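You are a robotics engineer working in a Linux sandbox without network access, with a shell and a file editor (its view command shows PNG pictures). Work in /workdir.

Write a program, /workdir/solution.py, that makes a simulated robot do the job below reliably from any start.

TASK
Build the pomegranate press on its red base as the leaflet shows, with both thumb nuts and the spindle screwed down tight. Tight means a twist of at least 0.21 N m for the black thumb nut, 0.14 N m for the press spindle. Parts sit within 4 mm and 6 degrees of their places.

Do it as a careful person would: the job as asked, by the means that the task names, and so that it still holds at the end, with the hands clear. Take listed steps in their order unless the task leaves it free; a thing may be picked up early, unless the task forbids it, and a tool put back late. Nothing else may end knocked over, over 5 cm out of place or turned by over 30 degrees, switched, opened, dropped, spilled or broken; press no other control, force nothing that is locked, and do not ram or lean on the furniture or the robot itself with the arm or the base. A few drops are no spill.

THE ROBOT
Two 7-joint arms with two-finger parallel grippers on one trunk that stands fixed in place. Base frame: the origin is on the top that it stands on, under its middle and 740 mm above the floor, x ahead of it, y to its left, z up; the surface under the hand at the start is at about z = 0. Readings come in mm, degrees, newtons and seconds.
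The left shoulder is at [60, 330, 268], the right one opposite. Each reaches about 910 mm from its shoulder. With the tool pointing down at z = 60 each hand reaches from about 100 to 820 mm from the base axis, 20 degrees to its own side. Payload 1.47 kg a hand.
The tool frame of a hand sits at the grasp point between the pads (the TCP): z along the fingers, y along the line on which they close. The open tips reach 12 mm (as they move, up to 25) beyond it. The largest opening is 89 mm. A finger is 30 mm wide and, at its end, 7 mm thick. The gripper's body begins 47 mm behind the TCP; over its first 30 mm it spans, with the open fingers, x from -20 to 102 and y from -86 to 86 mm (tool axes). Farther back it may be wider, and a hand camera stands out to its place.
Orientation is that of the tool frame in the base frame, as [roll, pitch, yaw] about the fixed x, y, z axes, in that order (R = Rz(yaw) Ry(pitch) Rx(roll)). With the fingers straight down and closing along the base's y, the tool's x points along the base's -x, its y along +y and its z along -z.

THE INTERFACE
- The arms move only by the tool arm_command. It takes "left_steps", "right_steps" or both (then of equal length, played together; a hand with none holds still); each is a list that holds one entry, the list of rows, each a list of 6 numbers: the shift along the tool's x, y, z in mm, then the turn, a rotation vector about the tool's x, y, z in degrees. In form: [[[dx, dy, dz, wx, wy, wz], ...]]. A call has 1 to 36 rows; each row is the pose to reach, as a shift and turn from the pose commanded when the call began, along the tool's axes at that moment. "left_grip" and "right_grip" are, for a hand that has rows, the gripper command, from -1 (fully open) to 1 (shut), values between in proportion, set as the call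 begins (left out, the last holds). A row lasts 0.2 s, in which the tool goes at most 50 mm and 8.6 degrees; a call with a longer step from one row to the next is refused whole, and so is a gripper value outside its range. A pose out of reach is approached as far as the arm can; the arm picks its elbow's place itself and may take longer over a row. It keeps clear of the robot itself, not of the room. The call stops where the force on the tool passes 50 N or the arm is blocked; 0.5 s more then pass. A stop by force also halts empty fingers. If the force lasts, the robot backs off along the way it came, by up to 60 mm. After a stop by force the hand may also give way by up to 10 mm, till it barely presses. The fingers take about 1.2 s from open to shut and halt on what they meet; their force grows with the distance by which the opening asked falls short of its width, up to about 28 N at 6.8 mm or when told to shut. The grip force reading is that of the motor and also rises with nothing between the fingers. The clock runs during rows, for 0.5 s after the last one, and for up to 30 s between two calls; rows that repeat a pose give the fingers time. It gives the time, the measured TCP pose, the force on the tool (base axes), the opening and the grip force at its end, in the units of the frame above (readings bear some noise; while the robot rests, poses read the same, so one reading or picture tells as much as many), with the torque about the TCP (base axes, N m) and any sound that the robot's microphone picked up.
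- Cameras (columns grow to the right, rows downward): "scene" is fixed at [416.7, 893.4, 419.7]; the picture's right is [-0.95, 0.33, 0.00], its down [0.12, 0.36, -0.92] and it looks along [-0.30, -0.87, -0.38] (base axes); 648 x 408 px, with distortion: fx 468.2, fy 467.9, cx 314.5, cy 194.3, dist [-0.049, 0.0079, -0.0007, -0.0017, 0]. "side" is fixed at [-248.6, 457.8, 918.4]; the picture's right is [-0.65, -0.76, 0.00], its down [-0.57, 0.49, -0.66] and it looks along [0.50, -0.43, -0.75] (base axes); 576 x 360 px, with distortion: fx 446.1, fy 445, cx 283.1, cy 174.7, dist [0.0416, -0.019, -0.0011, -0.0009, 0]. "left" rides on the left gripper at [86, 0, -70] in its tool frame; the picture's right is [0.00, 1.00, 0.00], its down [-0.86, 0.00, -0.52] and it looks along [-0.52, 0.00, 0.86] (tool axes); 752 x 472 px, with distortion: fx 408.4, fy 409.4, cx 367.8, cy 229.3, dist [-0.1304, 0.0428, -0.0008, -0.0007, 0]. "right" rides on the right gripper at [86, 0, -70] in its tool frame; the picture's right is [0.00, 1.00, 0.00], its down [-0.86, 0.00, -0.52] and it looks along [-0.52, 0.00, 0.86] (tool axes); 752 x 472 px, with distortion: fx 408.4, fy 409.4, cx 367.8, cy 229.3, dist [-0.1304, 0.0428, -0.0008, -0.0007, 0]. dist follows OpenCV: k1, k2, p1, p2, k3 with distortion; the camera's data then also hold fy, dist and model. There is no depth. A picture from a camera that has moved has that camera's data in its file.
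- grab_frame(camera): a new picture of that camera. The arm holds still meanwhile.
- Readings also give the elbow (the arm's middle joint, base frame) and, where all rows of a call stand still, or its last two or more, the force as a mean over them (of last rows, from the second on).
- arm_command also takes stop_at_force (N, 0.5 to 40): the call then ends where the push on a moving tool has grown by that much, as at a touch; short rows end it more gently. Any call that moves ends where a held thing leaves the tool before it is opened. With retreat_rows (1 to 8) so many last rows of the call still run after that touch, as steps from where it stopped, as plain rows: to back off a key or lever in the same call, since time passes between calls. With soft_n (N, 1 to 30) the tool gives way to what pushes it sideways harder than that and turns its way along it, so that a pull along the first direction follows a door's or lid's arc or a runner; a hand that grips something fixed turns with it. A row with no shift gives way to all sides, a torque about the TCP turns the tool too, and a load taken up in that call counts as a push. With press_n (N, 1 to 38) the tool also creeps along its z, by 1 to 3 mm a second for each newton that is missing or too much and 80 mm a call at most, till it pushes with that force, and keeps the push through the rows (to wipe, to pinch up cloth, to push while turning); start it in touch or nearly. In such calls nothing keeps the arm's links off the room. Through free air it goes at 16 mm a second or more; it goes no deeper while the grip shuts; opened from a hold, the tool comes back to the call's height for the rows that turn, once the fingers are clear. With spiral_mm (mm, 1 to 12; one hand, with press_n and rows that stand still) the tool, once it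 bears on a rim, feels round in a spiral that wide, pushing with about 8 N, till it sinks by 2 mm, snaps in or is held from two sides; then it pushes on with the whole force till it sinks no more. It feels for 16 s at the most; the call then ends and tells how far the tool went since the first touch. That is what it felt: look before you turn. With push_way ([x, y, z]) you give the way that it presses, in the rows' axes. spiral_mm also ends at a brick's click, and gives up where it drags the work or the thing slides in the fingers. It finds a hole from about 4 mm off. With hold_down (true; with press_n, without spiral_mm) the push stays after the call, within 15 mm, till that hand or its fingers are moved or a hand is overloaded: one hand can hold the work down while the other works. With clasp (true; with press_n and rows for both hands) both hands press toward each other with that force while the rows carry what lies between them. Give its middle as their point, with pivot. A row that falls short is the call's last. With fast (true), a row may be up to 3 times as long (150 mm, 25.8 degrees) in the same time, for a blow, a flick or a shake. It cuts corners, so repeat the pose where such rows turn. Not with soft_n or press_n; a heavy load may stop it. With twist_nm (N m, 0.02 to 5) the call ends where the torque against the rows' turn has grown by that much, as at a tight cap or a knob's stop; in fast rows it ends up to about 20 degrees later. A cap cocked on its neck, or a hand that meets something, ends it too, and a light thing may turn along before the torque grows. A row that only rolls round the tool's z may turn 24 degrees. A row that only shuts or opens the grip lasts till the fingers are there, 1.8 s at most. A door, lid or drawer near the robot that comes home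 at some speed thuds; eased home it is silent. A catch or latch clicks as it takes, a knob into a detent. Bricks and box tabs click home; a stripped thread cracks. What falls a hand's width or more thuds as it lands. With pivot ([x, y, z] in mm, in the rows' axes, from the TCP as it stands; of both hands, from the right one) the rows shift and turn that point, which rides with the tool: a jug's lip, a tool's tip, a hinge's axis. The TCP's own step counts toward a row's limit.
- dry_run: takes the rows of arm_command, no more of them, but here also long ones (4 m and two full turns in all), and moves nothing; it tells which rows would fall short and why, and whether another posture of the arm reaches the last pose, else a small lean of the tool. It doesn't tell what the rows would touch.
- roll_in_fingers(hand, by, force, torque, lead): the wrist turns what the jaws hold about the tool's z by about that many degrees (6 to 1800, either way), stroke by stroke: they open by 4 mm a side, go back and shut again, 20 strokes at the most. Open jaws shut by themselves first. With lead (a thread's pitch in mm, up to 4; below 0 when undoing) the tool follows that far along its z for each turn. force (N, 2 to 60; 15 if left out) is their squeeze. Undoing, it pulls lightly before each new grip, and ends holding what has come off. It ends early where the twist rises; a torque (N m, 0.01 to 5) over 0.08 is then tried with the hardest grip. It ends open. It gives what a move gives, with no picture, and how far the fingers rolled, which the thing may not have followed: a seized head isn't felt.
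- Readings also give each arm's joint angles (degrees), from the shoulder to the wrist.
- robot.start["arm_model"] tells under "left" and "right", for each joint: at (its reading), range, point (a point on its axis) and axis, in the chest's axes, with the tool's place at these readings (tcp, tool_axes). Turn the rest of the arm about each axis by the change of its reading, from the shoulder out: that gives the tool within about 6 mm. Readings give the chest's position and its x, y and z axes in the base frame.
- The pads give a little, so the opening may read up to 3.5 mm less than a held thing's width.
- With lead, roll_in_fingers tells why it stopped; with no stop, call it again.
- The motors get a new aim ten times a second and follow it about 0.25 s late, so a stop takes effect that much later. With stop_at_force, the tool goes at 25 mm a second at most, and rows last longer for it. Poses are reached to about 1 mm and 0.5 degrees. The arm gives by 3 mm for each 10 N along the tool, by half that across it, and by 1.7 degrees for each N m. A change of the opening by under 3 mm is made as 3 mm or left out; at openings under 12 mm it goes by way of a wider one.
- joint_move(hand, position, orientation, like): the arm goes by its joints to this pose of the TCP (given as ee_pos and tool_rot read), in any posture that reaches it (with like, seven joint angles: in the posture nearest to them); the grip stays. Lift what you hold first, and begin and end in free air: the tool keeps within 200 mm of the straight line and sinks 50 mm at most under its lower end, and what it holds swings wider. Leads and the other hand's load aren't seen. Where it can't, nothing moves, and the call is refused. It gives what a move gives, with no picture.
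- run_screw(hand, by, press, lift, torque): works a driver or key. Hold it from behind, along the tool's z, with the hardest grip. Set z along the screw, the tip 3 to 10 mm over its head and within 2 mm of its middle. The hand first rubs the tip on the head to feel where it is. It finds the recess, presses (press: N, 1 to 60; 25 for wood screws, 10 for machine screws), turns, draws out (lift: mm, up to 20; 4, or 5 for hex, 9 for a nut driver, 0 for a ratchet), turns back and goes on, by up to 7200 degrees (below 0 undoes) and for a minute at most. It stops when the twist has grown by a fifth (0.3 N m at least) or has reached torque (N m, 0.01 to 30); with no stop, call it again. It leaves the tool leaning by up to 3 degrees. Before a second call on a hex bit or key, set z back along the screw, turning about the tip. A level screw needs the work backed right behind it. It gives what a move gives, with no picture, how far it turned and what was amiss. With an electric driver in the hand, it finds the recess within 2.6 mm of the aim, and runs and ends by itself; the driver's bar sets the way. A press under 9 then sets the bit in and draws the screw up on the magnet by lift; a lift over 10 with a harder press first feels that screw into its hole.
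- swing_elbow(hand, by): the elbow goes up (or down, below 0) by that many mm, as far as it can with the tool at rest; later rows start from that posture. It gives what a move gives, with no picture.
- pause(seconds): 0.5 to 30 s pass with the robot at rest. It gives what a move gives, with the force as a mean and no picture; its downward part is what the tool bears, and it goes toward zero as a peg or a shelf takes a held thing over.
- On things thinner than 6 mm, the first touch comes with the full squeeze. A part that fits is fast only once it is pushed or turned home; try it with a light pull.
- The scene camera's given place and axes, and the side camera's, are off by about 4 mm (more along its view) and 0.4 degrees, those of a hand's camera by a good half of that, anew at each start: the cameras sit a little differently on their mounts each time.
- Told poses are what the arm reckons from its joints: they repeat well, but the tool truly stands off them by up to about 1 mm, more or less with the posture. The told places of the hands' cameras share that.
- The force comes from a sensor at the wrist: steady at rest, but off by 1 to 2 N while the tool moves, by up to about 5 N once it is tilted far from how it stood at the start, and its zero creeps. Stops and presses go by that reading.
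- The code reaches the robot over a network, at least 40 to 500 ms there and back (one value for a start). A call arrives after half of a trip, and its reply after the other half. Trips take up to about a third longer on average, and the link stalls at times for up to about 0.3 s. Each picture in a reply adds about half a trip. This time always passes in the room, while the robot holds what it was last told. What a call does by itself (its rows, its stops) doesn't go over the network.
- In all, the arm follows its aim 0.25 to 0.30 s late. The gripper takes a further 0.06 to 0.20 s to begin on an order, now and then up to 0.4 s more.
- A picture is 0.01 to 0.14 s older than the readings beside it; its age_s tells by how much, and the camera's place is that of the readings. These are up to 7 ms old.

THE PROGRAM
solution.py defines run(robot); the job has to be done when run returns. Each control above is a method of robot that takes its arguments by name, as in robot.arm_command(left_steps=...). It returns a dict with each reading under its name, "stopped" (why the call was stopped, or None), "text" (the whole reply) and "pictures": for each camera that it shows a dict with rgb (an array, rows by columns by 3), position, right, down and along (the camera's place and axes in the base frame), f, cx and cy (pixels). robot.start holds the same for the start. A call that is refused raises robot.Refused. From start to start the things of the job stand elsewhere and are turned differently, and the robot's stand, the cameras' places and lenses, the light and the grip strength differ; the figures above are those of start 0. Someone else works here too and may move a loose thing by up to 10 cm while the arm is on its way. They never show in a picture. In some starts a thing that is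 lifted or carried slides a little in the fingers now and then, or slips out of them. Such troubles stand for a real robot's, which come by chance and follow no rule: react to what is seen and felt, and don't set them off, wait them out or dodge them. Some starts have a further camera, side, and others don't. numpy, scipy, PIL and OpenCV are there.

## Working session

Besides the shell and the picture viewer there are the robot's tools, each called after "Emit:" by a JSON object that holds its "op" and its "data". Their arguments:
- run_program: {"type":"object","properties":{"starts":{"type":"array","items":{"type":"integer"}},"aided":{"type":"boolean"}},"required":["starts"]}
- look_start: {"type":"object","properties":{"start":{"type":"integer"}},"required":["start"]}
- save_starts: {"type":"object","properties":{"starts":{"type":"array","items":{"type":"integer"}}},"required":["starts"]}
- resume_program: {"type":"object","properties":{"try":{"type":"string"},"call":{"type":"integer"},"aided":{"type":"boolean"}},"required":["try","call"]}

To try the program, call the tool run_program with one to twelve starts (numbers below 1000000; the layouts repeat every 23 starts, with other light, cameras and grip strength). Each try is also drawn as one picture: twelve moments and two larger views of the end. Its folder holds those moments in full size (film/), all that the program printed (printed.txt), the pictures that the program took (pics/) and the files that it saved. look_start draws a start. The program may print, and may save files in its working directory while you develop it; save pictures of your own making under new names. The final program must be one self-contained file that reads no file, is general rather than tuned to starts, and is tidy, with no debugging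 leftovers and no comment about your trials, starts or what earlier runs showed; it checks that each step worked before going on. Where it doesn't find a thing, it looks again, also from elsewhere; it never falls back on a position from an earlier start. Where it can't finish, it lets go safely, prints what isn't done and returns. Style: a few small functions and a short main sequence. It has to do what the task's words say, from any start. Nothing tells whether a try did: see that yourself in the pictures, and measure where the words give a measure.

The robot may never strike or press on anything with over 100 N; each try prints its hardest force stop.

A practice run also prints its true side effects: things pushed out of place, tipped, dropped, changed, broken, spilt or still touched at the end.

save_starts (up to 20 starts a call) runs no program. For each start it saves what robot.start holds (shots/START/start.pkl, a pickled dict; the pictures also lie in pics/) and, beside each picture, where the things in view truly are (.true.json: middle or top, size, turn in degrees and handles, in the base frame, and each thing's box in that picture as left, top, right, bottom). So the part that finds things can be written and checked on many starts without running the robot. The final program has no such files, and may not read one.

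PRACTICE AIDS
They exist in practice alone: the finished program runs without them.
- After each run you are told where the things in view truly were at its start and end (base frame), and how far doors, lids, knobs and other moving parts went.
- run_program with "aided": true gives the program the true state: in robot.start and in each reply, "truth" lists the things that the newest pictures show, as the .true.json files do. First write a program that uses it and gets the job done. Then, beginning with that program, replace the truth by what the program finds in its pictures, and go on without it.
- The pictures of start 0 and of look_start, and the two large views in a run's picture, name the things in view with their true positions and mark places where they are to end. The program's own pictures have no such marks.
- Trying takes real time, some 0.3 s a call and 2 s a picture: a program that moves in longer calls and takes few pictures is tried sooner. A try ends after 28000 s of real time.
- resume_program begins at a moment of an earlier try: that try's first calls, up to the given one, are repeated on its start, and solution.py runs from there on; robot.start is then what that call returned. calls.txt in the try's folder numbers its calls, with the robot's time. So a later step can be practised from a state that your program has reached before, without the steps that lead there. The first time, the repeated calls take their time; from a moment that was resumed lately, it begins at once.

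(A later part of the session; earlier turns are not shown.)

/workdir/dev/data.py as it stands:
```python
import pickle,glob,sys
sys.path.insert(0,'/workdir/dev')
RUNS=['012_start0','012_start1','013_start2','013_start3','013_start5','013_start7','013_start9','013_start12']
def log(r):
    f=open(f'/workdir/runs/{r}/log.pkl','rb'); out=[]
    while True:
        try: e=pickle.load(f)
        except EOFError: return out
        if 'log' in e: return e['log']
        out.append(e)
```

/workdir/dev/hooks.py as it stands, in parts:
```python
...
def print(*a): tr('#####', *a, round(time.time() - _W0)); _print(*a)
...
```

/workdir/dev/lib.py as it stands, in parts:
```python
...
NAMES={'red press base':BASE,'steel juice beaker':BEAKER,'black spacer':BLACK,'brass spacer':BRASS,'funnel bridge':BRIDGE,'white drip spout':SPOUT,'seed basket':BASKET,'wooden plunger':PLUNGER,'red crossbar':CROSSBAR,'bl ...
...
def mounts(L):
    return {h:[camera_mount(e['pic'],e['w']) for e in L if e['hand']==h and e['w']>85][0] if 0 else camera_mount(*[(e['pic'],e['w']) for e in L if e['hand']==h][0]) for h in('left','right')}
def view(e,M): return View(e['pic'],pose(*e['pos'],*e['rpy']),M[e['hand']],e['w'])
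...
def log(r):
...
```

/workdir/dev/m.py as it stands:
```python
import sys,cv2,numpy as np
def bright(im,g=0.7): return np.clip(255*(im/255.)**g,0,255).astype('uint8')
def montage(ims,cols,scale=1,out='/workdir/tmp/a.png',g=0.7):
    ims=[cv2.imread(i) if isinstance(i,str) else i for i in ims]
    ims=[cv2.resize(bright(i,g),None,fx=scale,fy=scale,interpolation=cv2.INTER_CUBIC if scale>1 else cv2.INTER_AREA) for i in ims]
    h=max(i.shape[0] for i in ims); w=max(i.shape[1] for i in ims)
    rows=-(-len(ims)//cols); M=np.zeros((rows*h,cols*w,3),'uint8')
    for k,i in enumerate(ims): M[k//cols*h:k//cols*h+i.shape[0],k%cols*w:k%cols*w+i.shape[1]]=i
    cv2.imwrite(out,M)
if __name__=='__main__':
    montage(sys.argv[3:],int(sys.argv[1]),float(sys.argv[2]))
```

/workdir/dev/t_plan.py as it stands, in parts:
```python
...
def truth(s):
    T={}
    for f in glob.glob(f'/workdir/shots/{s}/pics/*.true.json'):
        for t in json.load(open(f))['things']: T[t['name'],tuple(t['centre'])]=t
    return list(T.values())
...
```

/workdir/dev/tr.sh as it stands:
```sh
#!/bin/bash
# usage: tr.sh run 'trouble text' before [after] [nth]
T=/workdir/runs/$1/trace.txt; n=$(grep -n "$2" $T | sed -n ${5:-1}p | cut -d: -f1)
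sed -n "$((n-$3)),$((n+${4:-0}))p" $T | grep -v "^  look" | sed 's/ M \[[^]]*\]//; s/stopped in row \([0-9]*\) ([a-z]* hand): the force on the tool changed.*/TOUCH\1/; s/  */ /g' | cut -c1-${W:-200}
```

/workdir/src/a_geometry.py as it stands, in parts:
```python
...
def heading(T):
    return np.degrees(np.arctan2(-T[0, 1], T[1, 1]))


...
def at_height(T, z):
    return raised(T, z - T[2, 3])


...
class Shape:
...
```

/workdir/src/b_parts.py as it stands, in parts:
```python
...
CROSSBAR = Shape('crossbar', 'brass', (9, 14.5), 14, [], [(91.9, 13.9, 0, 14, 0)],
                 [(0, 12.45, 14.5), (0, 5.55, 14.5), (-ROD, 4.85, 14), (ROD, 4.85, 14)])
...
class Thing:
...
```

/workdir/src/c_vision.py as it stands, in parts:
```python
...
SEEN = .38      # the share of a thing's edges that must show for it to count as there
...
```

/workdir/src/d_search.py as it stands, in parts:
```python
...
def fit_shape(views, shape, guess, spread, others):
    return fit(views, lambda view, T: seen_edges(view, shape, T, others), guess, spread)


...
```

View /workdir/tmp/a.png

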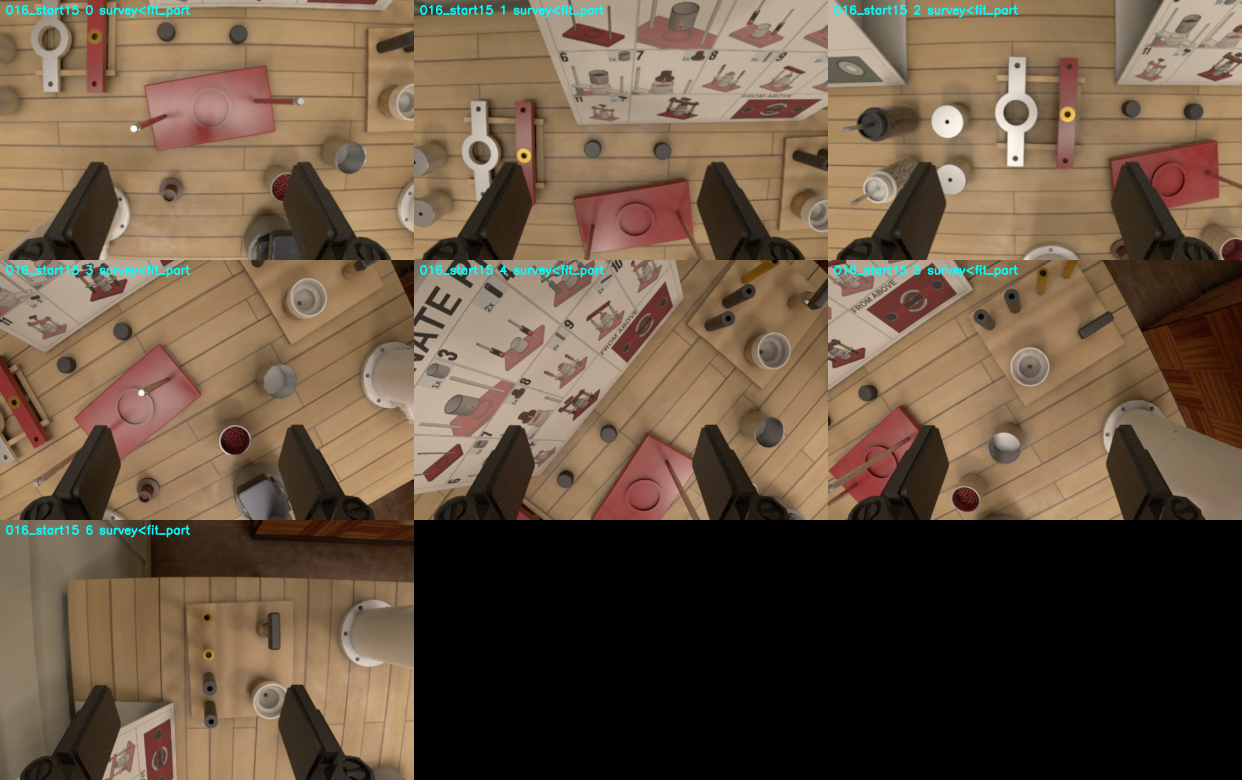

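```bash
cd /workdir; cat > dev/t_rods.py <<'E'
from lib import *
RODS=Shape('rods','grey',(2,194),0,[(x,3.85,165,191,.1) for x in(-78,78)],[],[(x,3,194) for x in(-78,78)])
SH={s.name:s for s in NAMES.values()}
for s in map(int,sys.argv[1:]):
    r=f'016_start{s}'; L=log(r); M=mounts(L); built=[]; close=[]; rows=[]; seen=set()
    for i,e in enumerate(L):
        if e['tag'].startswith('measure<carry'):
            for n,T,g,q in e['fits']:
                if n=='rod' and q>.5: close.append((e['hand'][0],e['fits'][0][0],T[:2,3]))
        if e['tag'].startswith('inspect') and e['fits']:
            v=view(e,M); B=e['fits'][0][1]
            if len(e['fits'])>1 and e['fits'][1][3]>SEEN and len(built)<12: built.append(Thing(SH[e['fits'][1][0]],e['fits'][1][1]))
            tb=[t for t in e['truth'] if 'press base' in t['name']][0]
            cb=[t for t in built if t.shape is CROSSBAR]
            if cb: T,q=fit_shape([v],CROSSBAR,at_height(B,172),(2,2,.02,.002,.002,.7),[t for t in built if t is not cb[0]])
            else: T,q=fit_shape([v],RODS,B,(2,2,.02,.002,.002,.7),built)
            rows.append((e['hand'][0],len(built),q,B,T))
    R=[np.mean([c[2] for c in close if c[0]=='r' and c[1]=='brass spacer' and (c[2][1]>B[1,3])==u] or [[np.nan]*2],0) for u in(0,1)]
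    c=(R[0]+R[1])/2; d=R[1]-R[0]; yaw=np.degrees(np.arctan2(d[1],d[0]))
    print(s,'close',c,round(yaw,1),'true',tb['centre'][:2],tb['yaw'])
    for h in 'rl':
        for cb in (0,1):
            X=np.array([[q,*(B[:2,3]-c),*(T[:2,3]-c),(heading(T)-yaw+90)%180-90] for hh,n,q,B,T in rows if hh==h and (n>=10)==cb])
            if len(X): print('   ',h,'cross' if cb else 'rods ',len(X),'qmin',X[:,0].min().round(2),'mean',X.mean(0),'maxdev',abs(X-X.mean(0)).max(0)[1:])
    del L
E
python3 dev/t_rods.py 0 4 6 8 10 11 13 15 17 18 20
```

```text
0 close [236.26  92.86] 90.7 true [236.0, 93.0] -89.0
    r rods  10 qmin 0.65 mean [ 0.67  0.54 -0.73  0.4  -0.7   0.33] maxdev [0.49 0.27 0.39 0.23 0.05]
    r cross 5 qmin 0.78 mean [ 0.81  1.91 -0.91  0.39 -1.15 -0.08] maxdev [1.86 0.36 0.2  0.15 0.06]
    l rods  5 qmin 0.59 mean [ 0.66  0.7  -0.35  0.57 -0.32  0.28] maxdev [0.27 0.3  0.22 0.26 0.05]
    l cross 3 qmin 0.73 mean [ 0.77  3.46 -0.11  0.6  -0.79  0.08] maxdev [0.15 0.12 0.11 0.07 0.24]
4 close [241.04 110.24] 94.0 true [242.0, 111.0] -86.0
    r rods  10 qmin 0.63 mean [ 0.67  0.09 -0.4   0.05 -0.35  0.43] maxdev [0.3  0.22 0.31 0.19 0.06]
    l rods  9 qmin 0.59 mean [0.63 1.3  1.25 1.08 1.11 0.24] maxdev [0.35 0.29 0.21 0.24 0.1 ]
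6 close [255.31  89.35] 86.4 true [256.0, 89.0] -94.0
    r rods  10 qmin 0.63 mean [ 0.65  0.13 -0.73  0.05 -0.53 -0.03] maxdev [0.35 0.37 0.17 0.26 0.08]
    l rods  11 qmin 0.5 mean [ 0.55  0.42 -1.59  0.66 -1.56 -0.07] maxdev [0.41 0.47 0.55 0.51 0.23]
8 close [240.49  94.18] 83.4 true [240.0, 94.0] -97.0
    r rods  10 qmin 0.59 mean [ 0.64 -0.02 -0.01  0.02  0.04  0.06] maxdev [0.15 0.21 0.13 0.19 0.05]
    l rods  5 qmin 0.6 mean [ 0.62  0.49 -0.61  0.34 -0.49 -0.05] maxdev [0.25 0.21 0.24 0.16 0.02]
    l cross 7 qmin 0.75 mean [ 0.77  1.11 -1.11  0.35 -0.11 -0.22] maxdev [4.58 1.51 0.48 0.17 0.27]
10 close [374.71 130.24] 90.1 true [375.0, 130.0] -90.0
    r rods  7 qmin 0.61 mean [ 0.65  0.42 -0.66  0.25 -0.66  0.17] maxdev [0.31 0.19 0.12 0.21 0.1 ]
    r cross 3 qmin 0.79 mean [ 0.8   2.4  -1.25  0.38 -1.24 -0.21] maxdev [1.69 1.44 0.15 0.26 0.01]
    l rods  6 qmin 0.61 mean [ 0.65  0.88 -0.25  0.67 -0.37  0.19] maxdev [0.51 0.16 0.12 0.12 0.07]
    l cross 2 qmin 0.74 mean [ 0.76  2.74  0.07  0.75 -0.98 -0.06] maxdev [1.16 0.03 0.25 0.12 0.09]
11 close [266.95 111.65] 91.2 true [267.0, 111.0] -89.0
    r rods  10 qmin 0.59 mean [ 0.63 -0.2  -0.57 -0.22 -0.38 -0.05] maxdev [0.37 0.25 0.24 0.21 0.09]
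    r cross 5 qmin 0.82 mean [ 0.84  0.64 -1.06 -0.26 -0.99 -0.24] maxdev [0.64 0.26 0.15 0.2  0.09]
    l rods  5 qmin 0.63 mean [ 0.64  0.2  -0.45  0.12 -0.36 -0.18] maxdev [0.15 0.4  0.12 0.3  0.09]
    l cross 3 qmin 0.75 mean [ 0.78  0.65 -0.56  0.26 -0.98 -0.18] maxdev [0.1  0.08 0.38 0.13 0.19]
13 close [253.45  86.71] 89.1 true [254.0, 86.0] -91.0
    r rods  10 qmin 0.61 mean [ 0.65  0.59 -1.    0.45 -0.87  0.03] maxdev [0.35 0.27 0.19 0.25 0.1 ]
    r cross 3 qmin 0.64 mean [ 0.78  1.96 -1.44  0.69 -0.73 -0.08] maxdev [0.51 0.23 0.16 0.05 0.09]
    l rods  5 qmin 0.59 mean [ 0.63  1.03 -0.79  0.93 -0.77  0.09] maxdev [0.48 0.19 0.16 0.14 0.07]
    l cross 2 qmin 0.79 mean [ 0.81  4.   -0.51  1.25 -0.62 -0.04] maxdev [0.19 0.11 0.21 0.17 0.07]
15 close [253.16 115.46] 99.1 true [254.0, 115.0] -81.0
    r rods  11 qmin 0.61 mean [ 0.65  0.84 -0.6   0.68 -0.58  0.15] maxdev [0.58 0.27 0.38 0.2  0.07]
    l rods  4 qmin 0.65 mean [ 0.66  1.21 -0.11  1.21 -0.13  0.05] maxdev [0.16 0.23 0.1  0.21 0.04]
17 close [248.41 135.09] 79.6 true [248.0, 135.0] -101.0
    r rods  6 qmin 0.67 mean [ 0.69  0.26 -0.82  0.21 -0.67 -0.01] maxdev [0.25 0.22 0.19 0.17 0.07]
    r cross 6 qmin 0.85 mean [ 0.86  2.76 -1.26  0.13 -1.27 -0.45] maxdev [0.82 0.59 0.13 0.13 0.03]
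    l rods  8 qmin 0.67 mean [ 0.69  0.34 -0.18  0.25 -0.29 -0.07] maxdev [0.31 0.22 0.25 0.22 0.05]
    l cross 2 qmin 0.8 mean [ 0.82  3.5  -0.34  0.28 -0.94 -0.31] maxdev [0.   0.11 0.2  0.01 0.13]
18 close [269.49 129.19] 86.6 true [270.0, 128.0] -93.0
    r rods  10 qmin 0.56 mean [ 0.59  0.56 -0.57  0.54 -0.46  0.05] maxdev [0.41 0.33 0.28 0.25 0.06]
    l rods  10 qmin 0.58 mean [ 0.63  1.32 -0.7   1.2  -0.89  0.11] maxdev [0.26 0.24 0.13 0.2  0.07]
20 close [232.18 112.85] 89.2 true [232.0, 113.0] -91.0
    r rods  7 qmin 0.64 mean [ 0.67 -0.09  0.04  0.02  0.01  0.13] maxdev [0.3  0.17 0.25 0.16 0.06]
    l rods  10 qmin 0.53 mean [ 0.58  1.43 -0.41  1.16 -0.37  0.12] maxdev [0.71 0.15 0.35 0.17 0.08]
```

```bash
cd /workdir; cat > dev/t_leaf.py <<'E'
from t_plan import *
for s in range(23):
    T=truth(s); b=[t for t in T if 'press base' in t['name']][0]; nuts=[t['centre'][:2] for t in T if 'thumb' in t['name']]
    for t in T:
        if t['name']=='leaflet' and abs(t['centre'][1])<300: print(s,'base',b['centre'][:2],'leaf',t['centre'],t['size'],t['yaw'],'dy',t['centre'][1]-b['centre'][1],'dx nut',t['centre'][0]-max(n[0] for n in nuts),'dx base',t['centre'][0]-b['centre'][0])
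E
python3 dev/t_leaf.py; cat runs/016_start*/trace.txt | grep "^    fit" | awk '{k=$2" "$3; if($4!~/^q=/){k=k" "$4; q=$5} else q=$4; sub(/q=/,"",q); print k"|"q}' | python3 -c "
import sys,collections,numpy as np
g=collections.defaultdict(list)
for l in sys.stdin:
    k,q=l.strip().split('|'); a,b=k.split(' ',1); g[a.split('<')[0],b].append(float(q))
for k in sorted(g):
    if k[0]!='find': print(k,len(g[k]),np.sort(g[k])[:4],np.median(g[k]).round(2))"
```

```text
0 base [236.0, 93.0] leaf [519.0, 84.0, 133.0] [420.0, 193.0, 265.0] -87.0 dy -9.0 dx nut 157.0 dx base 283.0
1 base [255.0, 122.0] leaf [523.0, 99.0, 133.0] [420.0, 193.0, 265.0] -91.0 dy -23.0 dx nut 146.0 dx base 268.0
2 base [245.0, 104.0] leaf [512.0, 80.0, 133.0] [420.0, 193.0, 265.0] -93.0 dy -24.0 dx nut 153.0 dx base 267.0
4 base [242.0, 111.0] leaf [529.0, 89.0, 133.0] [420.0, 193.0, 265.0] -90.0 dy -22.0 dx nut 155.0 dx base 287.0
5 base [244.0, 113.0] leaf [517.0, 147.0, 133.0] [420.0, 193.0, 265.0] -92.0 dy 34.0 dx nut 137.0 dx base 273.0
6 base [256.0, 89.0] leaf [518.0, 135.0, 133.0] [420.0, 193.0, 265.0] -90.0 dy 46.0 dx nut 138.0 dx base 262.0
7 base [256.0, 90.0] leaf [518.0, 153.0, 133.0] [420.0, 193.0, 265.0] -93.0 dy 63.0 dx nut 142.0 dx base 262.0
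8 base [240.0, 94.0] leaf [524.0, 50.0, 133.0] [420.0, 193.0, 265.0] -90.0 dy -44.0 dx nut 170.0 dx base 284.0
9 base [241.0, 117.0] leaf [513.0, 95.0, 133.0] [420.0, 193.0, 265.0] -90.0 dy -22.0 dx nut 155.0 dx base 272.0
10 base [375.0, 130.0] leaf [614.0, 88.0, 133.0] [420.0, 193.0, 265.0] -90.0 dy -42.0 dx nut 133.0 dx base 239.0
11 base [267.0, 111.0] leaf [524.0, 66.0, 133.0] [420.0, 193.0, 265.0] -89.0 dy -45.0 dx nut 143.0 dx base 257.0
13 base [253.0, 86.0] leaf [532.0, 45.0, 133.0] [420.0, 193.0, 265.0] -90.0 dy -41.0 dx nut 133.0 dx base 279.0
14 base [243.0, 141.0] leaf [530.0, 28.0, 133.0] [420.0, 193.0, 265.0] -89.0 dy -113.0 dx nut 156.0 dx base 287.0
15 base [254.0, 115.0] leaf [526.0, 8.0, 133.0] [420.0, 193.0, 265.0] -89.0 dy -107.0 dx nut 142.0 dx base 272.0
16 base [251.0, 97.0] leaf [524.0, 13.0, 133.0] [420.0, 193.0, 265.0] -88.0 dy -84.0 dx nut 147.0 dx base 273.0
17 base [248.0, 135.0] leaf [521.0, 48.0, 133.0] [420.0, 193.0, 265.0] -87.0 dy -87.0 dx nut 151.0 dx base 273.0
18 base [270.0, 128.0] leaf [518.0, 105.0, 133.0] [420.0, 193.0, 265.0] -88.0 dy -23.0 dx nut 149.0 dx base 248.0
19 base [241.0, 108.0] leaf [510.0, 42.0, 133.0] [420.0, 193.0, 265.0] -91.0 dy -66.0 dx nut 141.0 dx base 269.0
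20 base [232.0, 113.0] leaf [516.0, 49.0, 133.0] [420.0, 193.0, 265.0] -93.0 dy -64.0 dx nut 168.0 dx base 284.0
21 base [241.0, 138.0] leaf [520.0, 99.0, 133.0] [420.0, 193.0, 265.0] -90.0 dy -39.0 dx nut 164.0 dx base 279.0
22 base [234.0, 139.0] leaf [509.0, 58.0, 133.0] [420.0, 193.0, 265.0] -91.0 dy -81.0 dx nut 130.0 dx base 275.0
('carry', 'base') 163 [0. 0. 0. 0.] 0.81
('carry', 'crossbar') 16 [0.76 0.77 0.77 0.78] 0.78
('carry', 'drip spout') 12 [0.82 0.84 0.89 0.9 ] 0.9
('carry', 'funnel bridge') 12 [0.72 0.75 0.76 0.76] 0.76
('carry', 'rod') 64 [0.11 0.13 0.13 0.18] 0.68
('carry', 'seed basket') 12 [0.83 0.83 0.84 0.84] 0.86
('check', 'black spacer') 24 [0.75 0.77 0.77 0.78] 0.86
('check', 'brass spacer') 22 [0.63 0.66 0.68 0.7 ] 0.76
('check', 'crossbar') 6 [0.76 0.77 0.78 0.79] 0.78
('check', 'drip spout') 12 [0.85 0.88 0.91 0.91] 0.93
('check', 'funnel bridge') 12 [0.74 0.74 0.74 0.75] 0.76
('check', 'juice beaker') 12 [0.5  0.64 0.66 0.7 ] 0.71
('check', 'plunger') 12 [0.86 0.87 0.87 0.88] 0.89
('check', 'seed basket') 12 [0.72 0.77 0.79 0.8 ] 0.83
('check', 'spindle') 1 [0.79] 0.79
('check', 'thumb nut') 13 [0.62 0.63 0.64 0.64] 0.69
('check_press', 'base') 280 [0.54 0.55 0.56 0.62] 0.8
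('measure', 'black spacer') 93 [0.7  0.73 0.74 0.77] 0.88
('measure', 'brass spacer') 90 [0.71 0.77 0.77 0.78] 0.84
('measure', 'crossbar') 85 [0.8  0.81 0.81 0.81] 0.88
('measure', 'drip spout') 38 [0.74 0.74 0.76 0.77] 0.83
('measure', 'funnel bridge') 52 [0.7  0.7  0.7  0.71] 0.8
('measure', 'juice beaker') 38 [0.67 0.67 0.69 0.7 ] 0.82
('measure', 'plunger') 37 [0.25 0.61 0.61 0.62] 0.71
('measure', 'seed basket') 37 [0.72 0.73 0.74 0.74] 0.84
('measure', 'spindle') 303 [0.36 0.49 0.5  0.5 ] 0.62
('measure', 'thumb nut') 124 [0.48 0.48 0.49 0.49] 0.6
('take', 'black spacer') 72 [0.75 0.76 0.77 0.77] 0.91
('take', 'brass spacer') 81 [0.87 0.88 0.88 0.89] 0.92
('take', 'crossbar') 69 [0.75 0.76 0.78 0.78] 0.86
('take', 'drip spout') 36 [0.73 0.75 0.75 0.77] 0.86
('take', 'funnel bridge') 42 [0.8  0.8  0.81 0.81] 0.87
('take', 'juice beaker') 36 [0.61 0.62 0.63 0.63] 0.73
('take', 'plunger') 39 [0.63 0.63 0.64 0.66] 0.74
('take', 'seed basket') 36 [0.72 0.73 0.74 0.74] 0.8
('take', 'spindle') 48 [0.46 0.46 0.48 0.48] 0.57
('take', 'thumb nut') 54 [0.52 0.53 0.53 0.53] 0.64
```

```bash
cd /workdir; cat runs/016_start*/trace.txt | awk '/^== /{n=$2 $3} /lower seat/{print n, $4+4, $6, $7}' | sed 's/left\|right//' | python3 -c "
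import sys,collections,numpy as np
np.set_printoptions(precision=1,suppress=True,linewidth=200)
g=collections.defaultdict(list)
for l in sys.stdin:
    n,z,lv,r=l.split(); g[n].append((float(lv)-float(z),r=='True'))
for k in g: a=np.array(g[k]); print(k,len(a),'arrived',a[:,1].sum(),np.sort(a[:,0])[:26])"; dev/tr.sh 016_start13 'spindle: in place' 34 | cut -c1-170; grep -c . runs/016_start13/trace.txt
```

```text
juicebeaker 12 arrived 0.0 [-0.9 -0.8 -0.7 -0.5 -0.5 -0.4 -0.3 -0.2 -0.1  0.   0.2  1.1]
blackspacer 39 arrived 0.0 [ -1.   -0.8  -0.7  -0.6  -0.6  -0.5  -0.5  -0.5  -0.4  -0.3  -0.2  -0.2  -0.2  -0.2  -0.1   0.    0.    0.1   0.1   0.2   0.2   0.2   0.4   0.9 164.8 165. ]
funnelbridge 14 arrived 0.0 [-0.8 -0.8 -0.8 -0.7 -0.7 -0.7 -0.7 -0.5 -0.5 -0.4 -0.3 -0.3 99.4 99.7]
dripspout 12 arrived 0.0 [-0.6 -0.5 -0.5 -0.4 -0.4 -0.2 -0.1 -0.1 -0.1  0.2  0.3  0.7]
seedbasket 12 arrived 0.0 [-0.5 -0.4 -0.3 -0.3 -0.1 -0.1 -0.1 -0.1  0.   0.1  0.3  0.7]
plunger 12 arrived 0.0 [-0.6 -0.4 -0.3 -0.2 -0.2 -0.2 -0.1  0.1  0.2  0.2  0.5  0.9]
brassspacer 33 arrived 0.0 [-1.1 -1.1 -0.9 -0.9 -0.8 -0.7 -0.4 -0.3 -0.3 -0.3 -0.2 -0.2 -0.2 -0.1 -0.1 -0.1  0.1  0.1  0.2  0.3  0.7  1.2  4.4 23.3 42.4 91.6]
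crossbar 12 arrived 0.0 [-0.8 -0.7 -0.7 -0.5 -0.4  0.2  7.  13.5 13.7 13.9 14.  14.1]
thumbnut 71 arrived 0.0 [-1.  -0.8 -0.5 -0.5 -0.4 -0.4 -0.3 -0.1 -0.1  0.   0.   0.   0.1  0.2  0.4  0.5  0.5  0.5  0.5  0.6  0.6  0.7  0.7  9.8  9.9 10.1]
spindle 188 arrived 0.0 [1.7 2.7 2.7 2.8 2.9 2.9 3.  3.  3.  3.  3.1 3.1 3.1 3.2 3.2 3.2 3.2 3.2 3.2 3.3 3.3 3.3 3.3 3.3 3.3 3.3]
 grip<regrip t=1467.5 r [254.1 86.1 235.4] 154.0 w 69.9 F [0.6, 0.5, 0.2] [32, -3, 33, 118, 2, 64, 90] 
 regrip<screw_down t=1469.7 r [254. 86.3 235.3] -25.7 w 69.9 F [0.8, 0.4, 0.6] [36, -2, 29, 118, 1, 64, -90] 
 regrip<screw_down t=1470.5 r [254.3 86. 234.2] -26.0 w 69.9 F [0.9, 0.5, 0.0] [36, -2, 29, 118, 1, 64, -90] 
 grip<regrip t=1472.5 r [254.3 86. 234.4] -26.0 w 55.9 F [0.9, 0.6, 0.3] [36, -2, 29, 118, 1, 64, -90] 
 screw_down<run t=1482.8 r [253.9 86.2 233.7] 154.0 w 55.9 F [1.1, 1.4, 0.2] [31, -2, 33, 118, 2, 64, 90] 
 grip<regrip t=1484.8 r [253.8 86. 233.9] 154.0 w 69.9 F [0.5, 0.7, -0.1] [31, -2, 33, 118, 2, 64, 90] 
 regrip<screw_down t=1487.1 r [254.1 86. 233.9] -26.0 w 69.9 F [0.6, 0.5, 0.3] [35, -2, 29, 118, 1, 64, -90] 
 regrip<screw_down t=1487.9 r [254.3 85.9 233.8] -26.0 w 69.9 F [0.5, 0.5, 0.2] [35, -2, 29, 118, 1, 64, -90] 
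 grip<regrip t=1489.9 r [254.3 85.9 234. ] -26.0 w 55.9 F [0.3, 0.7, 0.2] [35, -2, 29, 118, 1, 64, -90] 
 screw_down<run t=1500.2 r [253.7 86.4 233.3] 153.9 w 55.9 F [0.8, 0.9, 0.2] [31, -2, 34, 118, 1, 64, 90] 
 grip<regrip t=1502.2 r [253.8 86.4 234.1] 153.9 w 69.9 F [0.6, 0.6, 0.4] [31, -2, 34, 118, 2, 64, 90] 
 regrip<screw_down t=1504.6 r [254.5 86.2 234. ] -26.2 w 69.9 F [0.7, 0.7, 0.4] [35, -2, 30, 118, 1, 64, -90] 
 regrip<screw_down t=1505.5 r [254.5 86.1 232.7] -26.2 w 69.9 F [0.5, 0.6, 0.2] [35, -2, 30, 118, 1, 64, -90] 
 grip<regrip t=1507.4 r [253.6 86.3 233.1] -26.3 w 55.9 F [0.7, 0.5, 0.1] [35, -2, 30, 118, 1, 64, -90] 
 screw_down<run t=1513.0 r [254.4 86.3 232.4] -141.6 w 55.9 F [0.8, 0.7, 0.3] [32, -2, 32, 118, 1, 64, 26] stopped in row 25 (right hand): the torque grew by the amount a
 wrench<screw_down t=1513.8 r [254.4 86.3 232.4] -144.1 w 55.9 F [0.8, 0.3, 0.3] [32, -2, 32, 118, 1, 64, 28] 
 wrench<screw_down t=1514.6 r [254.4 86.3 232.4] -147.2 w 55.9 F [1.0, 0.4, 0.3] [32, -2, 32, 118, 1, 64, 31] 
 wrench<screw_down t=1515.5 r [254.4 86.3 232.4] -150.2 w 55.9 F [0.8, 0.1, 0.6] [32, -2, 32, 118, 1, 64, 34] 
 wrench<screw_down t=1516.3 r [254.4 86.3 232.4] -151.4 w 55.9 F [0.9, 0.4, 0.2] [32, -2, 32, 118, 1, 64, 35] 
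 wrench<screw_down t=1517.1 r [254.4 86.3 232.4] -153.0 w 55.9 F [0.2, 0.3, 0.2] [32, -2, 32, 118, 1, 64, 37] 
 wrench<screw_down t=1518.0 r [254.4 86.3 232.4] -154.4 w 55.9 F [0.8, 0.2, 0.3] [32, -2, 32, 118, 1, 64, 38] 
 wrench<screw_down t=1518.8 r [254.4 86.3 232.4] -156.0 w 55.9 F [1.1, 0.2, 0.6] [32, -2, 32, 118, 1, 64, 40] 
 wrench<screw_down t=1519.6 r [254.4 86.3 232.4] -157.3 w 55.9 F [0.9, 0.3, 0.8] [32, -2, 32, 118, 1, 64, 41] 
 wrench<screw_down t=1520.5 r [254.4 86.2 232.4] -159.2 w 55.9 F [0.9, 0.0, 0.3] [32, -2, 32, 118, 1, 64, 43] 
 wrench<screw_down t=1521.3 r [254.4 86.2 232.4] -160.5 w 55.9 F [0.7, 0.2, 0.1] [32, -2, 32, 118, 1, 64, 44] 
 wrench<screw_down t=1522.1 r [254.4 86.2 232.4] -161.2 w 55.9 F [1.1, -0.3, 0.3] [32, -2, 32, 118, 1, 64, 45] 
 grip<release t=1523.4 r [254.4 86.2 232.3] -162.5 w 66.0 F [0.6, 0.4, 0.2] [32, -2, 32, 118, 1, 64, 46] 
 release<run t=1524.4 r [254.3 86.5 262.2] -162.5 w 66.0 F [0.9, 0.5, 0.1] [32, -4, 32, 114, 2, 69, 46] 
 release<run t=1525.2 r [254.2 86.3 289.8] -162.5 w 66.0 F [0.9, 0.3, 0.2] [32, -4, 32, 111, 2, 73, 46] 
 grip<release t=1526.5 r [254.2 86.3 289.9] -162.5 w 88.9 F [0.3, 0.5, -0.1] [32, -4, 32, 111, 2, 73, 46] 
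 jump inspect<check t=1530.5 r [255.8 85.1 300.2] -1.3 w 88.9 F [0.4, 0.6, 0.2] [34, -1, 27, 106, 8, 79, -119] 
 fit check_press<inspect base q=0.96 [255.6 85.1 -0. ] yaw -91.5 tilt 0.0 moved [-0.1 -0. -0. ] [0. 0. 0.] true-> [-1.6 0.9 1.5] tilt 0 yaw -91.0
 fit check<run spindle q=0.79 [254.4 85.9 159. ] yaw -71.2 tilt 0.0 moved [ 0.2 -0.3 0. ] [-0. 0. -0.] true-> [-0.4 0.1 0.5] tilt 0 yaw 109.0
##### spindle: in place 2274
992
```

```bash
cd /workdir; for s in 0 4 6 8 10 11 13 15 17 18 20 22; do awk '/^== /{n=$2 $3; printf "%s",(n~/spacer|bridge|cross/?" | " substr(n,1,3) ":":"")} n~/spacer|bridge|cross/&&/lower seat/{printf " %.0f", $6} n~/spacer|bridge|cross/&&/ insert<run/{printf " UP"}' runs/016_start$s/trace.txt | cut -c1-200; echo " <- $s"; done; dev/tr.sh 016_start4 'black spacer: in place' 21 | cut -c1-170 | head -16
```

```text
 | bla: 186 19 | bla: 19 | fun: 84 | bra: 94 | bra: 94 | cro: 172
 <- 0
 | bla: 20 | bla: 20 | fun: 84 | bra: 93 | bra: 94 | cro: | cro: | cro: | cro: | cro:
 <- 4
 | bla: 186 20 | bla: 20 | fun: | fun: | fun: 185 85 | bra: 94 | bra: 94 | cro: UP UP UP UP | cro: | cro: UP UP UP UP | cro: | cro:
 <- 6
 | bla: 19 | bla: 186 185 185 UP 186 186 185 UP 186 186 186 UP 19 | fun: 84 | bra: 94 | bra: 186 94 | cro: 171
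 <- 8
 | bla: 20 | bla: 19 | fun: 84 | bra: 186 186 93 | bra: 93 | cro: 186 171
 <- 10
 | bla: 20 | bla: 20 | fun: 184 84 | bra: 94 | bra: 94 | cro: 186 171
 <- 11
 | bla: 20 | bla: 20 | fun: 84 | bra: 186 95 | bra: 94 | cro: 186 186 186 UP 179 172
 <- 13
 | bla: 20 | bla: 20 | fun: 84 | bra: 93 | bra: 93 | cro: | cro:
 <- 15
 | bla: 20 | bla: 20 | fun: 84 | bra: 186 186 98 UP 187 136 117 UP 187 95 | bra: 94 | cro: 172
 <- 17
 | bla: UP 187 188 188 UP 21 | bla: 187 20 | fun: 84 | bra: 94 | bra: 94 | cro: | cro: | cro: | cro: | cro:
 <- 18
 | bla: 20 | bla: 20 | fun: 85 | bra: 94 | bra: 93 | cro: | cro: | cro: | cro: | cro:
 <- 20
 | bla: 20 | bla: 20 | fun: 85 | bra: | bra: | bra: | bra: | bra:
 <- 22
 fit measure<lift black spacer q=0.97 [ 384.5 -211.6 229.8] yaw 179.9 tilt 0.1 moved [-0. -0.2 -0.1] [ 0.1 -0.1 -0. ] true-> [-0.5 0.6 -0.7] tilt 0 yaw -173.0
 swing<carry t=173.0 r [242.9 184.7 296.7] 164.6 w 20.3 F [-0.8, 0.5, 0.0] [54, 21, 1, 84, 35, 90, 66] 
 swing<carry t=174.0 r [242.5 184.8 295.8] 164.6 w 20.3 F [-0.3, 0.4, -0.2] [54, 21, 1, 84, 35, 89, 66] 
 fit measure<carry black spacer q=0.80 [233.5 187.6 229.6] yaw 44.6 tilt 0.2 moved [-0.2 0.2 -0.3] [ 0. -0. -0.] true-> [1.5 0.5 0.5] tilt 0 yaw 52.0
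 fit carry<run base q=0.82 [240.4 110.2 -0. ] yaw -85.5 tilt 0.0 moved [-0.5 0.5 0. ] [0. 0. 0.1] true-> [1.6 0.8 1.5] tilt 0 yaw -86.0
 fit carry<run rod q=0.70 [234.3 188. -0. ] yaw 44.4 tilt 0.0 moved [-0.6 0.5 0. ] [-0. 0. -0.] 
 align<insert t=178.2 r [242.7 185.2 269.7] 164.6 w 20.3 F [-0.5, 0.5, -0.4] [54, 21, 2, 88, 35, 86, 64] 
 fit measure<align black spacer q=0.83 [233.9 187.9 204.1] yaw 44.6 tilt 0.1 moved [ 0.1 -0.1 0.1] [-0.1 0.2 -0. ] true-> [1.1 0. 1. ] tilt 0 yaw 52.0
 enter<insert t=181.9 r [243. 185. 252.8] 164.6 w 20.3 F [-0.2, 0.7, -0.7] [54, 22, 2, 89, 35, 84, 63] 
 lower<seat t=189.8 r [243.2 185.4 85.8] 164.2 w 20.3 F [-0.3, 0.2, 0.4] [56, 33, 1, 99, 39, 66, 51] TOUCH5
 lower seat<insert to 16.0 level 19.7 False
 grip<release t=191.2 r [243.2 185.4 85.8] 164.2 w 31.6 F [-0.2, 0.3, 0.0] [56, 33, 1, 99, 39, 66, 51] 
 release<run t=192.4 r [242.8 184.5 115.5] 164.1 w 31.6 F [-0.7, 0.3, 0.0] [56, 30, 1, 99, 38, 69, 53] 
 release<run t=194.2 r [242.8 184.4 289.9] 164.0 w 31.6 F [-0.7, 0.4, -0.5] [54, 20, 2, 86, 35, 88, 66] 
 grip<release t=196.0 r [242.6 184.7 290.1] 164.1 w 88.7 F [-0.5, 0.4, -0.5] [54, 21, 2, 85, 35, 88, 66] 
 jump inspect<check t=200.6 r [241.8 109.6 299.7] 4.5 w 88.7 F [-0.4, 0.2, -0.2] [56, 2, 8, 102, 7, 80, -122] 
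```

```bash
cd /workdir; f(){ awk -v N="$2" -v K="$3" '/^== /{c+=($0~N); on=($0~N && c==K)} on' runs/016_start$1/trace.txt | grep -v "^  look" | sed -n '/fit carry<run base/,/release/p' | sed 's/ M \[[^]]*\]//; s/ \[[-0-9, ]*\] *$//; s/ \[[-0-9, ]*\] stopped in row \([0-9]*\).*/ TOUCH\1/; s/  */ /g; s/ w [0-9.]* / /; s/moved.*true/true/' | cut -c1-135; }; f 8 "black spacer" 2 | head -36; echo; f 17 "brass spacer" 1 | head -42
```

```text
 fit carry<run base q=0.73 [240.2 94.9 -0. ] yaw -96.6 tilt 0.0 true-> [-0.2 -0.9 1.5] tilt 0 yaw -97.0
 fit carry<run rod q=0.62 [231.1 17.4 -0. ] yaw 33.6 tilt 0.0 moved [-0.5 0.9 0. ] [-0. -0. -0.] 
 align<insert t=231.0 r [239.9 13.3 270. ] 153.5 F [-0.4, 0.4, -0.3]
 fit measure<align black spacer q=0.89 [231.4 17.3 204.2] yaw 33.5 tilt 0.4 true-> [ 0.7 -0.1 0.9] tilt 0 yaw 41.0
 enter<insert t=234.4 r [239.9 14.1 253.2] 153.4 F [-0.5, -0.3, -0.2]
 lower<seat t=235.5 r [239.8 13.9 251.8] 153.4 F [-0.2, -0.1, 0.4] TOUCH1
 lower seat<insert to 16.0 level 185.7 False
 seat<insert t=236.3 r [239.6 13.8 253.7] 153.5 F [-0.3, 0.2, -0.2]
 fit measure<seat black spacer q=0.86 [231.1 17.9 187.6] yaw 33.5 tilt 0.5 true-> [ 1. -0.6 0.5] tilt 0 yaw 41.0
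 seat<insert t=239.1 r [239.5 13.8 253.5] 153.4 F [-0.2, 0.2, -0.3]
 lower<seat t=240.2 r [240.2 14.2 251. ] 153.5 F [-1.0, -0.3, -0.2] TOUCH1
 lower seat<insert to 16.0 level 185.0 False
 seat<insert t=241.1 r [240.2 14.2 253.2] 153.4 F [-0.4, 0.1, 0.0]
 fit measure<seat black spacer q=0.87 [231.1 17.6 187. ] yaw 33.4 tilt 0.2 true-> [ 0.8 -0.7 1.1] tilt 1 yaw 41.0
 seat<insert t=243.8 r [240.1 14.2 253.5] 153.9 F [0.0, 0.1, -0.2]
 lower<seat t=244.9 r [240.2 14.2 251. ] 153.9 F [-0.4, 0.0, -0.2] TOUCH1
 lower seat<insert to 16.0 level 185.0 False
 seat<insert t=245.7 r [240. 14.2 253.4] 153.9 F [-0.4, -0.3, -0.6]
 fit measure<seat black spacer q=0.82 [231. 17.5 187.1] yaw 33.9 tilt 0.3 true-> [ 0.9 -0.7 1. ] tilt 1 yaw 41.0
 seat<insert t=248.4 r [240. 14.1 253.2] 153.4 F [-0.4, 0.1, -0.3]
 insert<run t=249.8 r [240.5 13. 269.9] 153.4 F [-0.4, 0.2, -0.2]
 align<insert t=250.7 r [240.4 13. 270.1] 153.4 F [-0.3, 0.0, -0.5]
 fit measure<align black spacer q=0.84 [231.3 17. 204.1] yaw 33.4 tilt 0.4 true-> [1.6 0.2 1. ] tilt 1 yaw 41.0
 enter<insert t=253.9 r [240. 13.8 253.8] 153.4 F [-0.4, 0.0, -0.2]
 lower<seat t=255.0 r [240.1 14. 251.8] 153.5 F [-0.5, -0.5, 0.7] TOUCH1
 lower seat<insert to 16.0 level 185.7 False
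 seat<insert t=255.9 r [239.9 13.9 253.6] 153.4 F [-0.3, -0.1, -0.1]
 fit measure<seat black spacer q=0.89 [231.5 17.5 187.4] yaw 33.4 tilt 0.4 true-> [ 0.8 -0.5 0.7] tilt 1 yaw 41.0
 seat<insert t=258.4 r [240. 13.9 253.3] 153.9 F [-0.5, -0.1, -0.4]
 lower<seat t=259.6 r [240.5 13.9 251.6] 154.0 F [-0.3, -0.3, 0.8] TOUCH1
 lower seat<insert to 16.0 level 185.6 False
 seat<insert t=260.4 r [240.3 14. 253.7] 154.0 F [-0.3, 0.4, -0.3]
 fit measure<seat black spacer q=0.74 [231.3 17.3 187.6] yaw 34.0 tilt 0.2 true-> [ 1.7 -0.4 0.5] tilt 1 yaw 41.0
 seat<insert t=263.1 r [240.3 13.9 253.6] 153.5 F [-0.6, 0.1, 0.0]
 lower<seat t=264.2 r [240.4 13.9 250.8] 153.4 F [-0.8, -0.3, 0.0] TOUCH1
 lower seat<insert to 16.0 level 184.8 False

 fit carry<run base q=0.88 [248.5 135.1 -0. ] yaw -100.4 tilt 0.0 true-> [-0.5 -0.1 1.5] tilt 0 yaw -100.0
 fit carry<run rod q=0.77 [262.5 211.8 -0. ] yaw 169.6 tilt 0.0 moved [-0.3 0.8 0. ] [ 0. 0. -0.] 
 align<insert t=568.9 r [263.3 213.2 287.6] 109.7 F [-1.1, -0.3, -0.9]
 fit measure<align brass spacer q=0.82 [263.4 212.3 204.6] yaw 169.7 tilt 0.2 true-> [-0.5 -0.3 -0.6] tilt 0 yaw 177.0
 enter<insert t=572.0 r [262.4 213. 270.1] 109.7 F [-0.9, -0.7, -0.9]
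 lower<seat t=573.1 r [262.7 213. 269.1] 109.7 F [-0.8, -0.6, -0.9] TOUCH1
 lower seat<insert to 90.0 level 186.2 False
 seat<insert t=573.9 r [262.5 212.9 271.4] 109.7 F [-1.0, -0.4, -1.0]
 fit measure<seat brass spacer q=0.82 [262.6 212.1 188.5] yaw 169.7 tilt 0.2 true-> [-0.8 -0.1 -0.5] tilt 0 yaw 177.0
 seat<insert t=576.4 r [262.2 212.9 272. ] 109.2 F [-0.8, -0.5, -1.0]
 lower<seat t=577.5 r [262.1 213.3 268.7] 109.2 F [-1.0, -0.2, -0.9] TOUCH1
 lower seat<insert to 90.0 level 186.0 False
 seat<insert t=578.4 r [261.8 213. 271.1] 109.2 F [-0.9, -0.4, -0.9]
 fit measure<seat brass spacer q=0.80 [262.7 211.4 189.6] yaw 169.2 tilt 0.2 true-> [-0.7 0.5 -0.6] tilt 1 yaw 176.0
 seat<insert t=581.0 r [262.1 212.9 272.4] 109.7 F [-1.0, -0.5, -0.9]
 lower<seat t=585.6 r [262.1 212.4 180.6] 109.7 F [-0.7, -1.5, -0.9] TOUCH3
 lower seat<insert to 90.0 level 98.4 False
 seat<insert t=586.4 r [262.2 212.5 181.3] 109.7 F [-0.8, -3.1, -1.6]
 fit measure<seat brass spacer q=0.71 [263. 210.9 99. ] yaw 169.7 tilt 0.3 true-> [ 0.2 0.9 -1. ] tilt 1 yaw 177.0
 seat<insert t=589.0 r [262.2 212.5 181.4] 109.7 F [-0.7, -3.1, -1.5]
 insert<run t=593.9 r [261.9 212.9 287. ] 109.7 F [-1.0, -0.3, -0.9]
 align<insert t=594.8 r [262. 212.8 286.9] 109.7 F [-1.0, -0.4, -0.9]
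 fit measure<align brass spacer q=0.84 [262.7 211.4 204.5] yaw 169.7 tilt 0.2 true-> [-0.6 0.5 -0.5] tilt 1 yaw 177.0
 enter<insert t=597.9 r [262.1 212.8 270. ] 109.6 F [-0.8, -0.7, -1.2]
 lower<seat t=599.0 r [261.6 212.8 269.6] 109.7 F [-1.4, -0.7, 0.0] TOUCH1
 lower seat<insert to 90.0 level 187.2 False
 seat<insert t=599.8 r [261.8 212.8 271.2] 109.7 F [-1.1, -0.7, -1.1]
 fit measure<seat brass spacer q=0.82 [262.1 211.5 189.4] yaw 169.7 tilt 0.4 true-> [-0.2 0.7 -1.4] tilt 1 yaw 177.0
 seat<insert t=602.5 r [261.5 214.2 271. ] 109.8 F [-1.0, -0.3, -1.1]
 lower<seat t=605.5 r [262.1 213. 218.2] 109.6 F [-1.1, -1.3, -0.7] TOUCH2
 lower seat<insert to 90.0 level 136.4 False
 seat<insert t=606.4 r [262.1 213. 219.2] 109.6 F [-1.6, -3.2, -1.7]
 fit measure<seat brass spacer q=0.81 [263. 210.9 138.1] yaw 169.6 tilt 0.2 true-> [ 0.1 1. -2.1] tilt 1 yaw 177.0
 seat<insert t=608.9 r [262.2 212.9 219.5] 109.6 F [-0.6, -3.5, -1.6]
 lower<seat t=610.8 r [262.3 212.6 198.9] 109.6 F [-1.4, -4.3, -1.0] TOUCH2
 lower seat<insert to 90.0 level 117.3 False
 seat<insert t=611.6 r [262.3 212.6 199.1] 109.5 F [-0.7, -5.8, -2.8]
 fit measure<seat brass spacer q=0.86 [263.1 210.6 117.3] yaw 169.5 tilt 0.3 true-> [-0. 1.2 -1.3] tilt 1 yaw 177.0
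 seat<insert t=614.2 r [262.3 212.6 199.3] 109.5 F [-1.0, -6.7, -1.5]
 insert<run t=618.3 r [261.8 214.2 285.9] 109.6 F [-1.2, -0.7, -1.2]
 align<insert t=619.1 r [261.9 214.2 286.4] 109.6 F [-1.0, -0.4, -1.1]
 fit measure<align brass spacer q=0.79 [262.3 212.7 204.7] yaw 169.6 tilt 0.3 true-> [-0.4 0.5 -1.7] tilt 1 yaw 177.0
```

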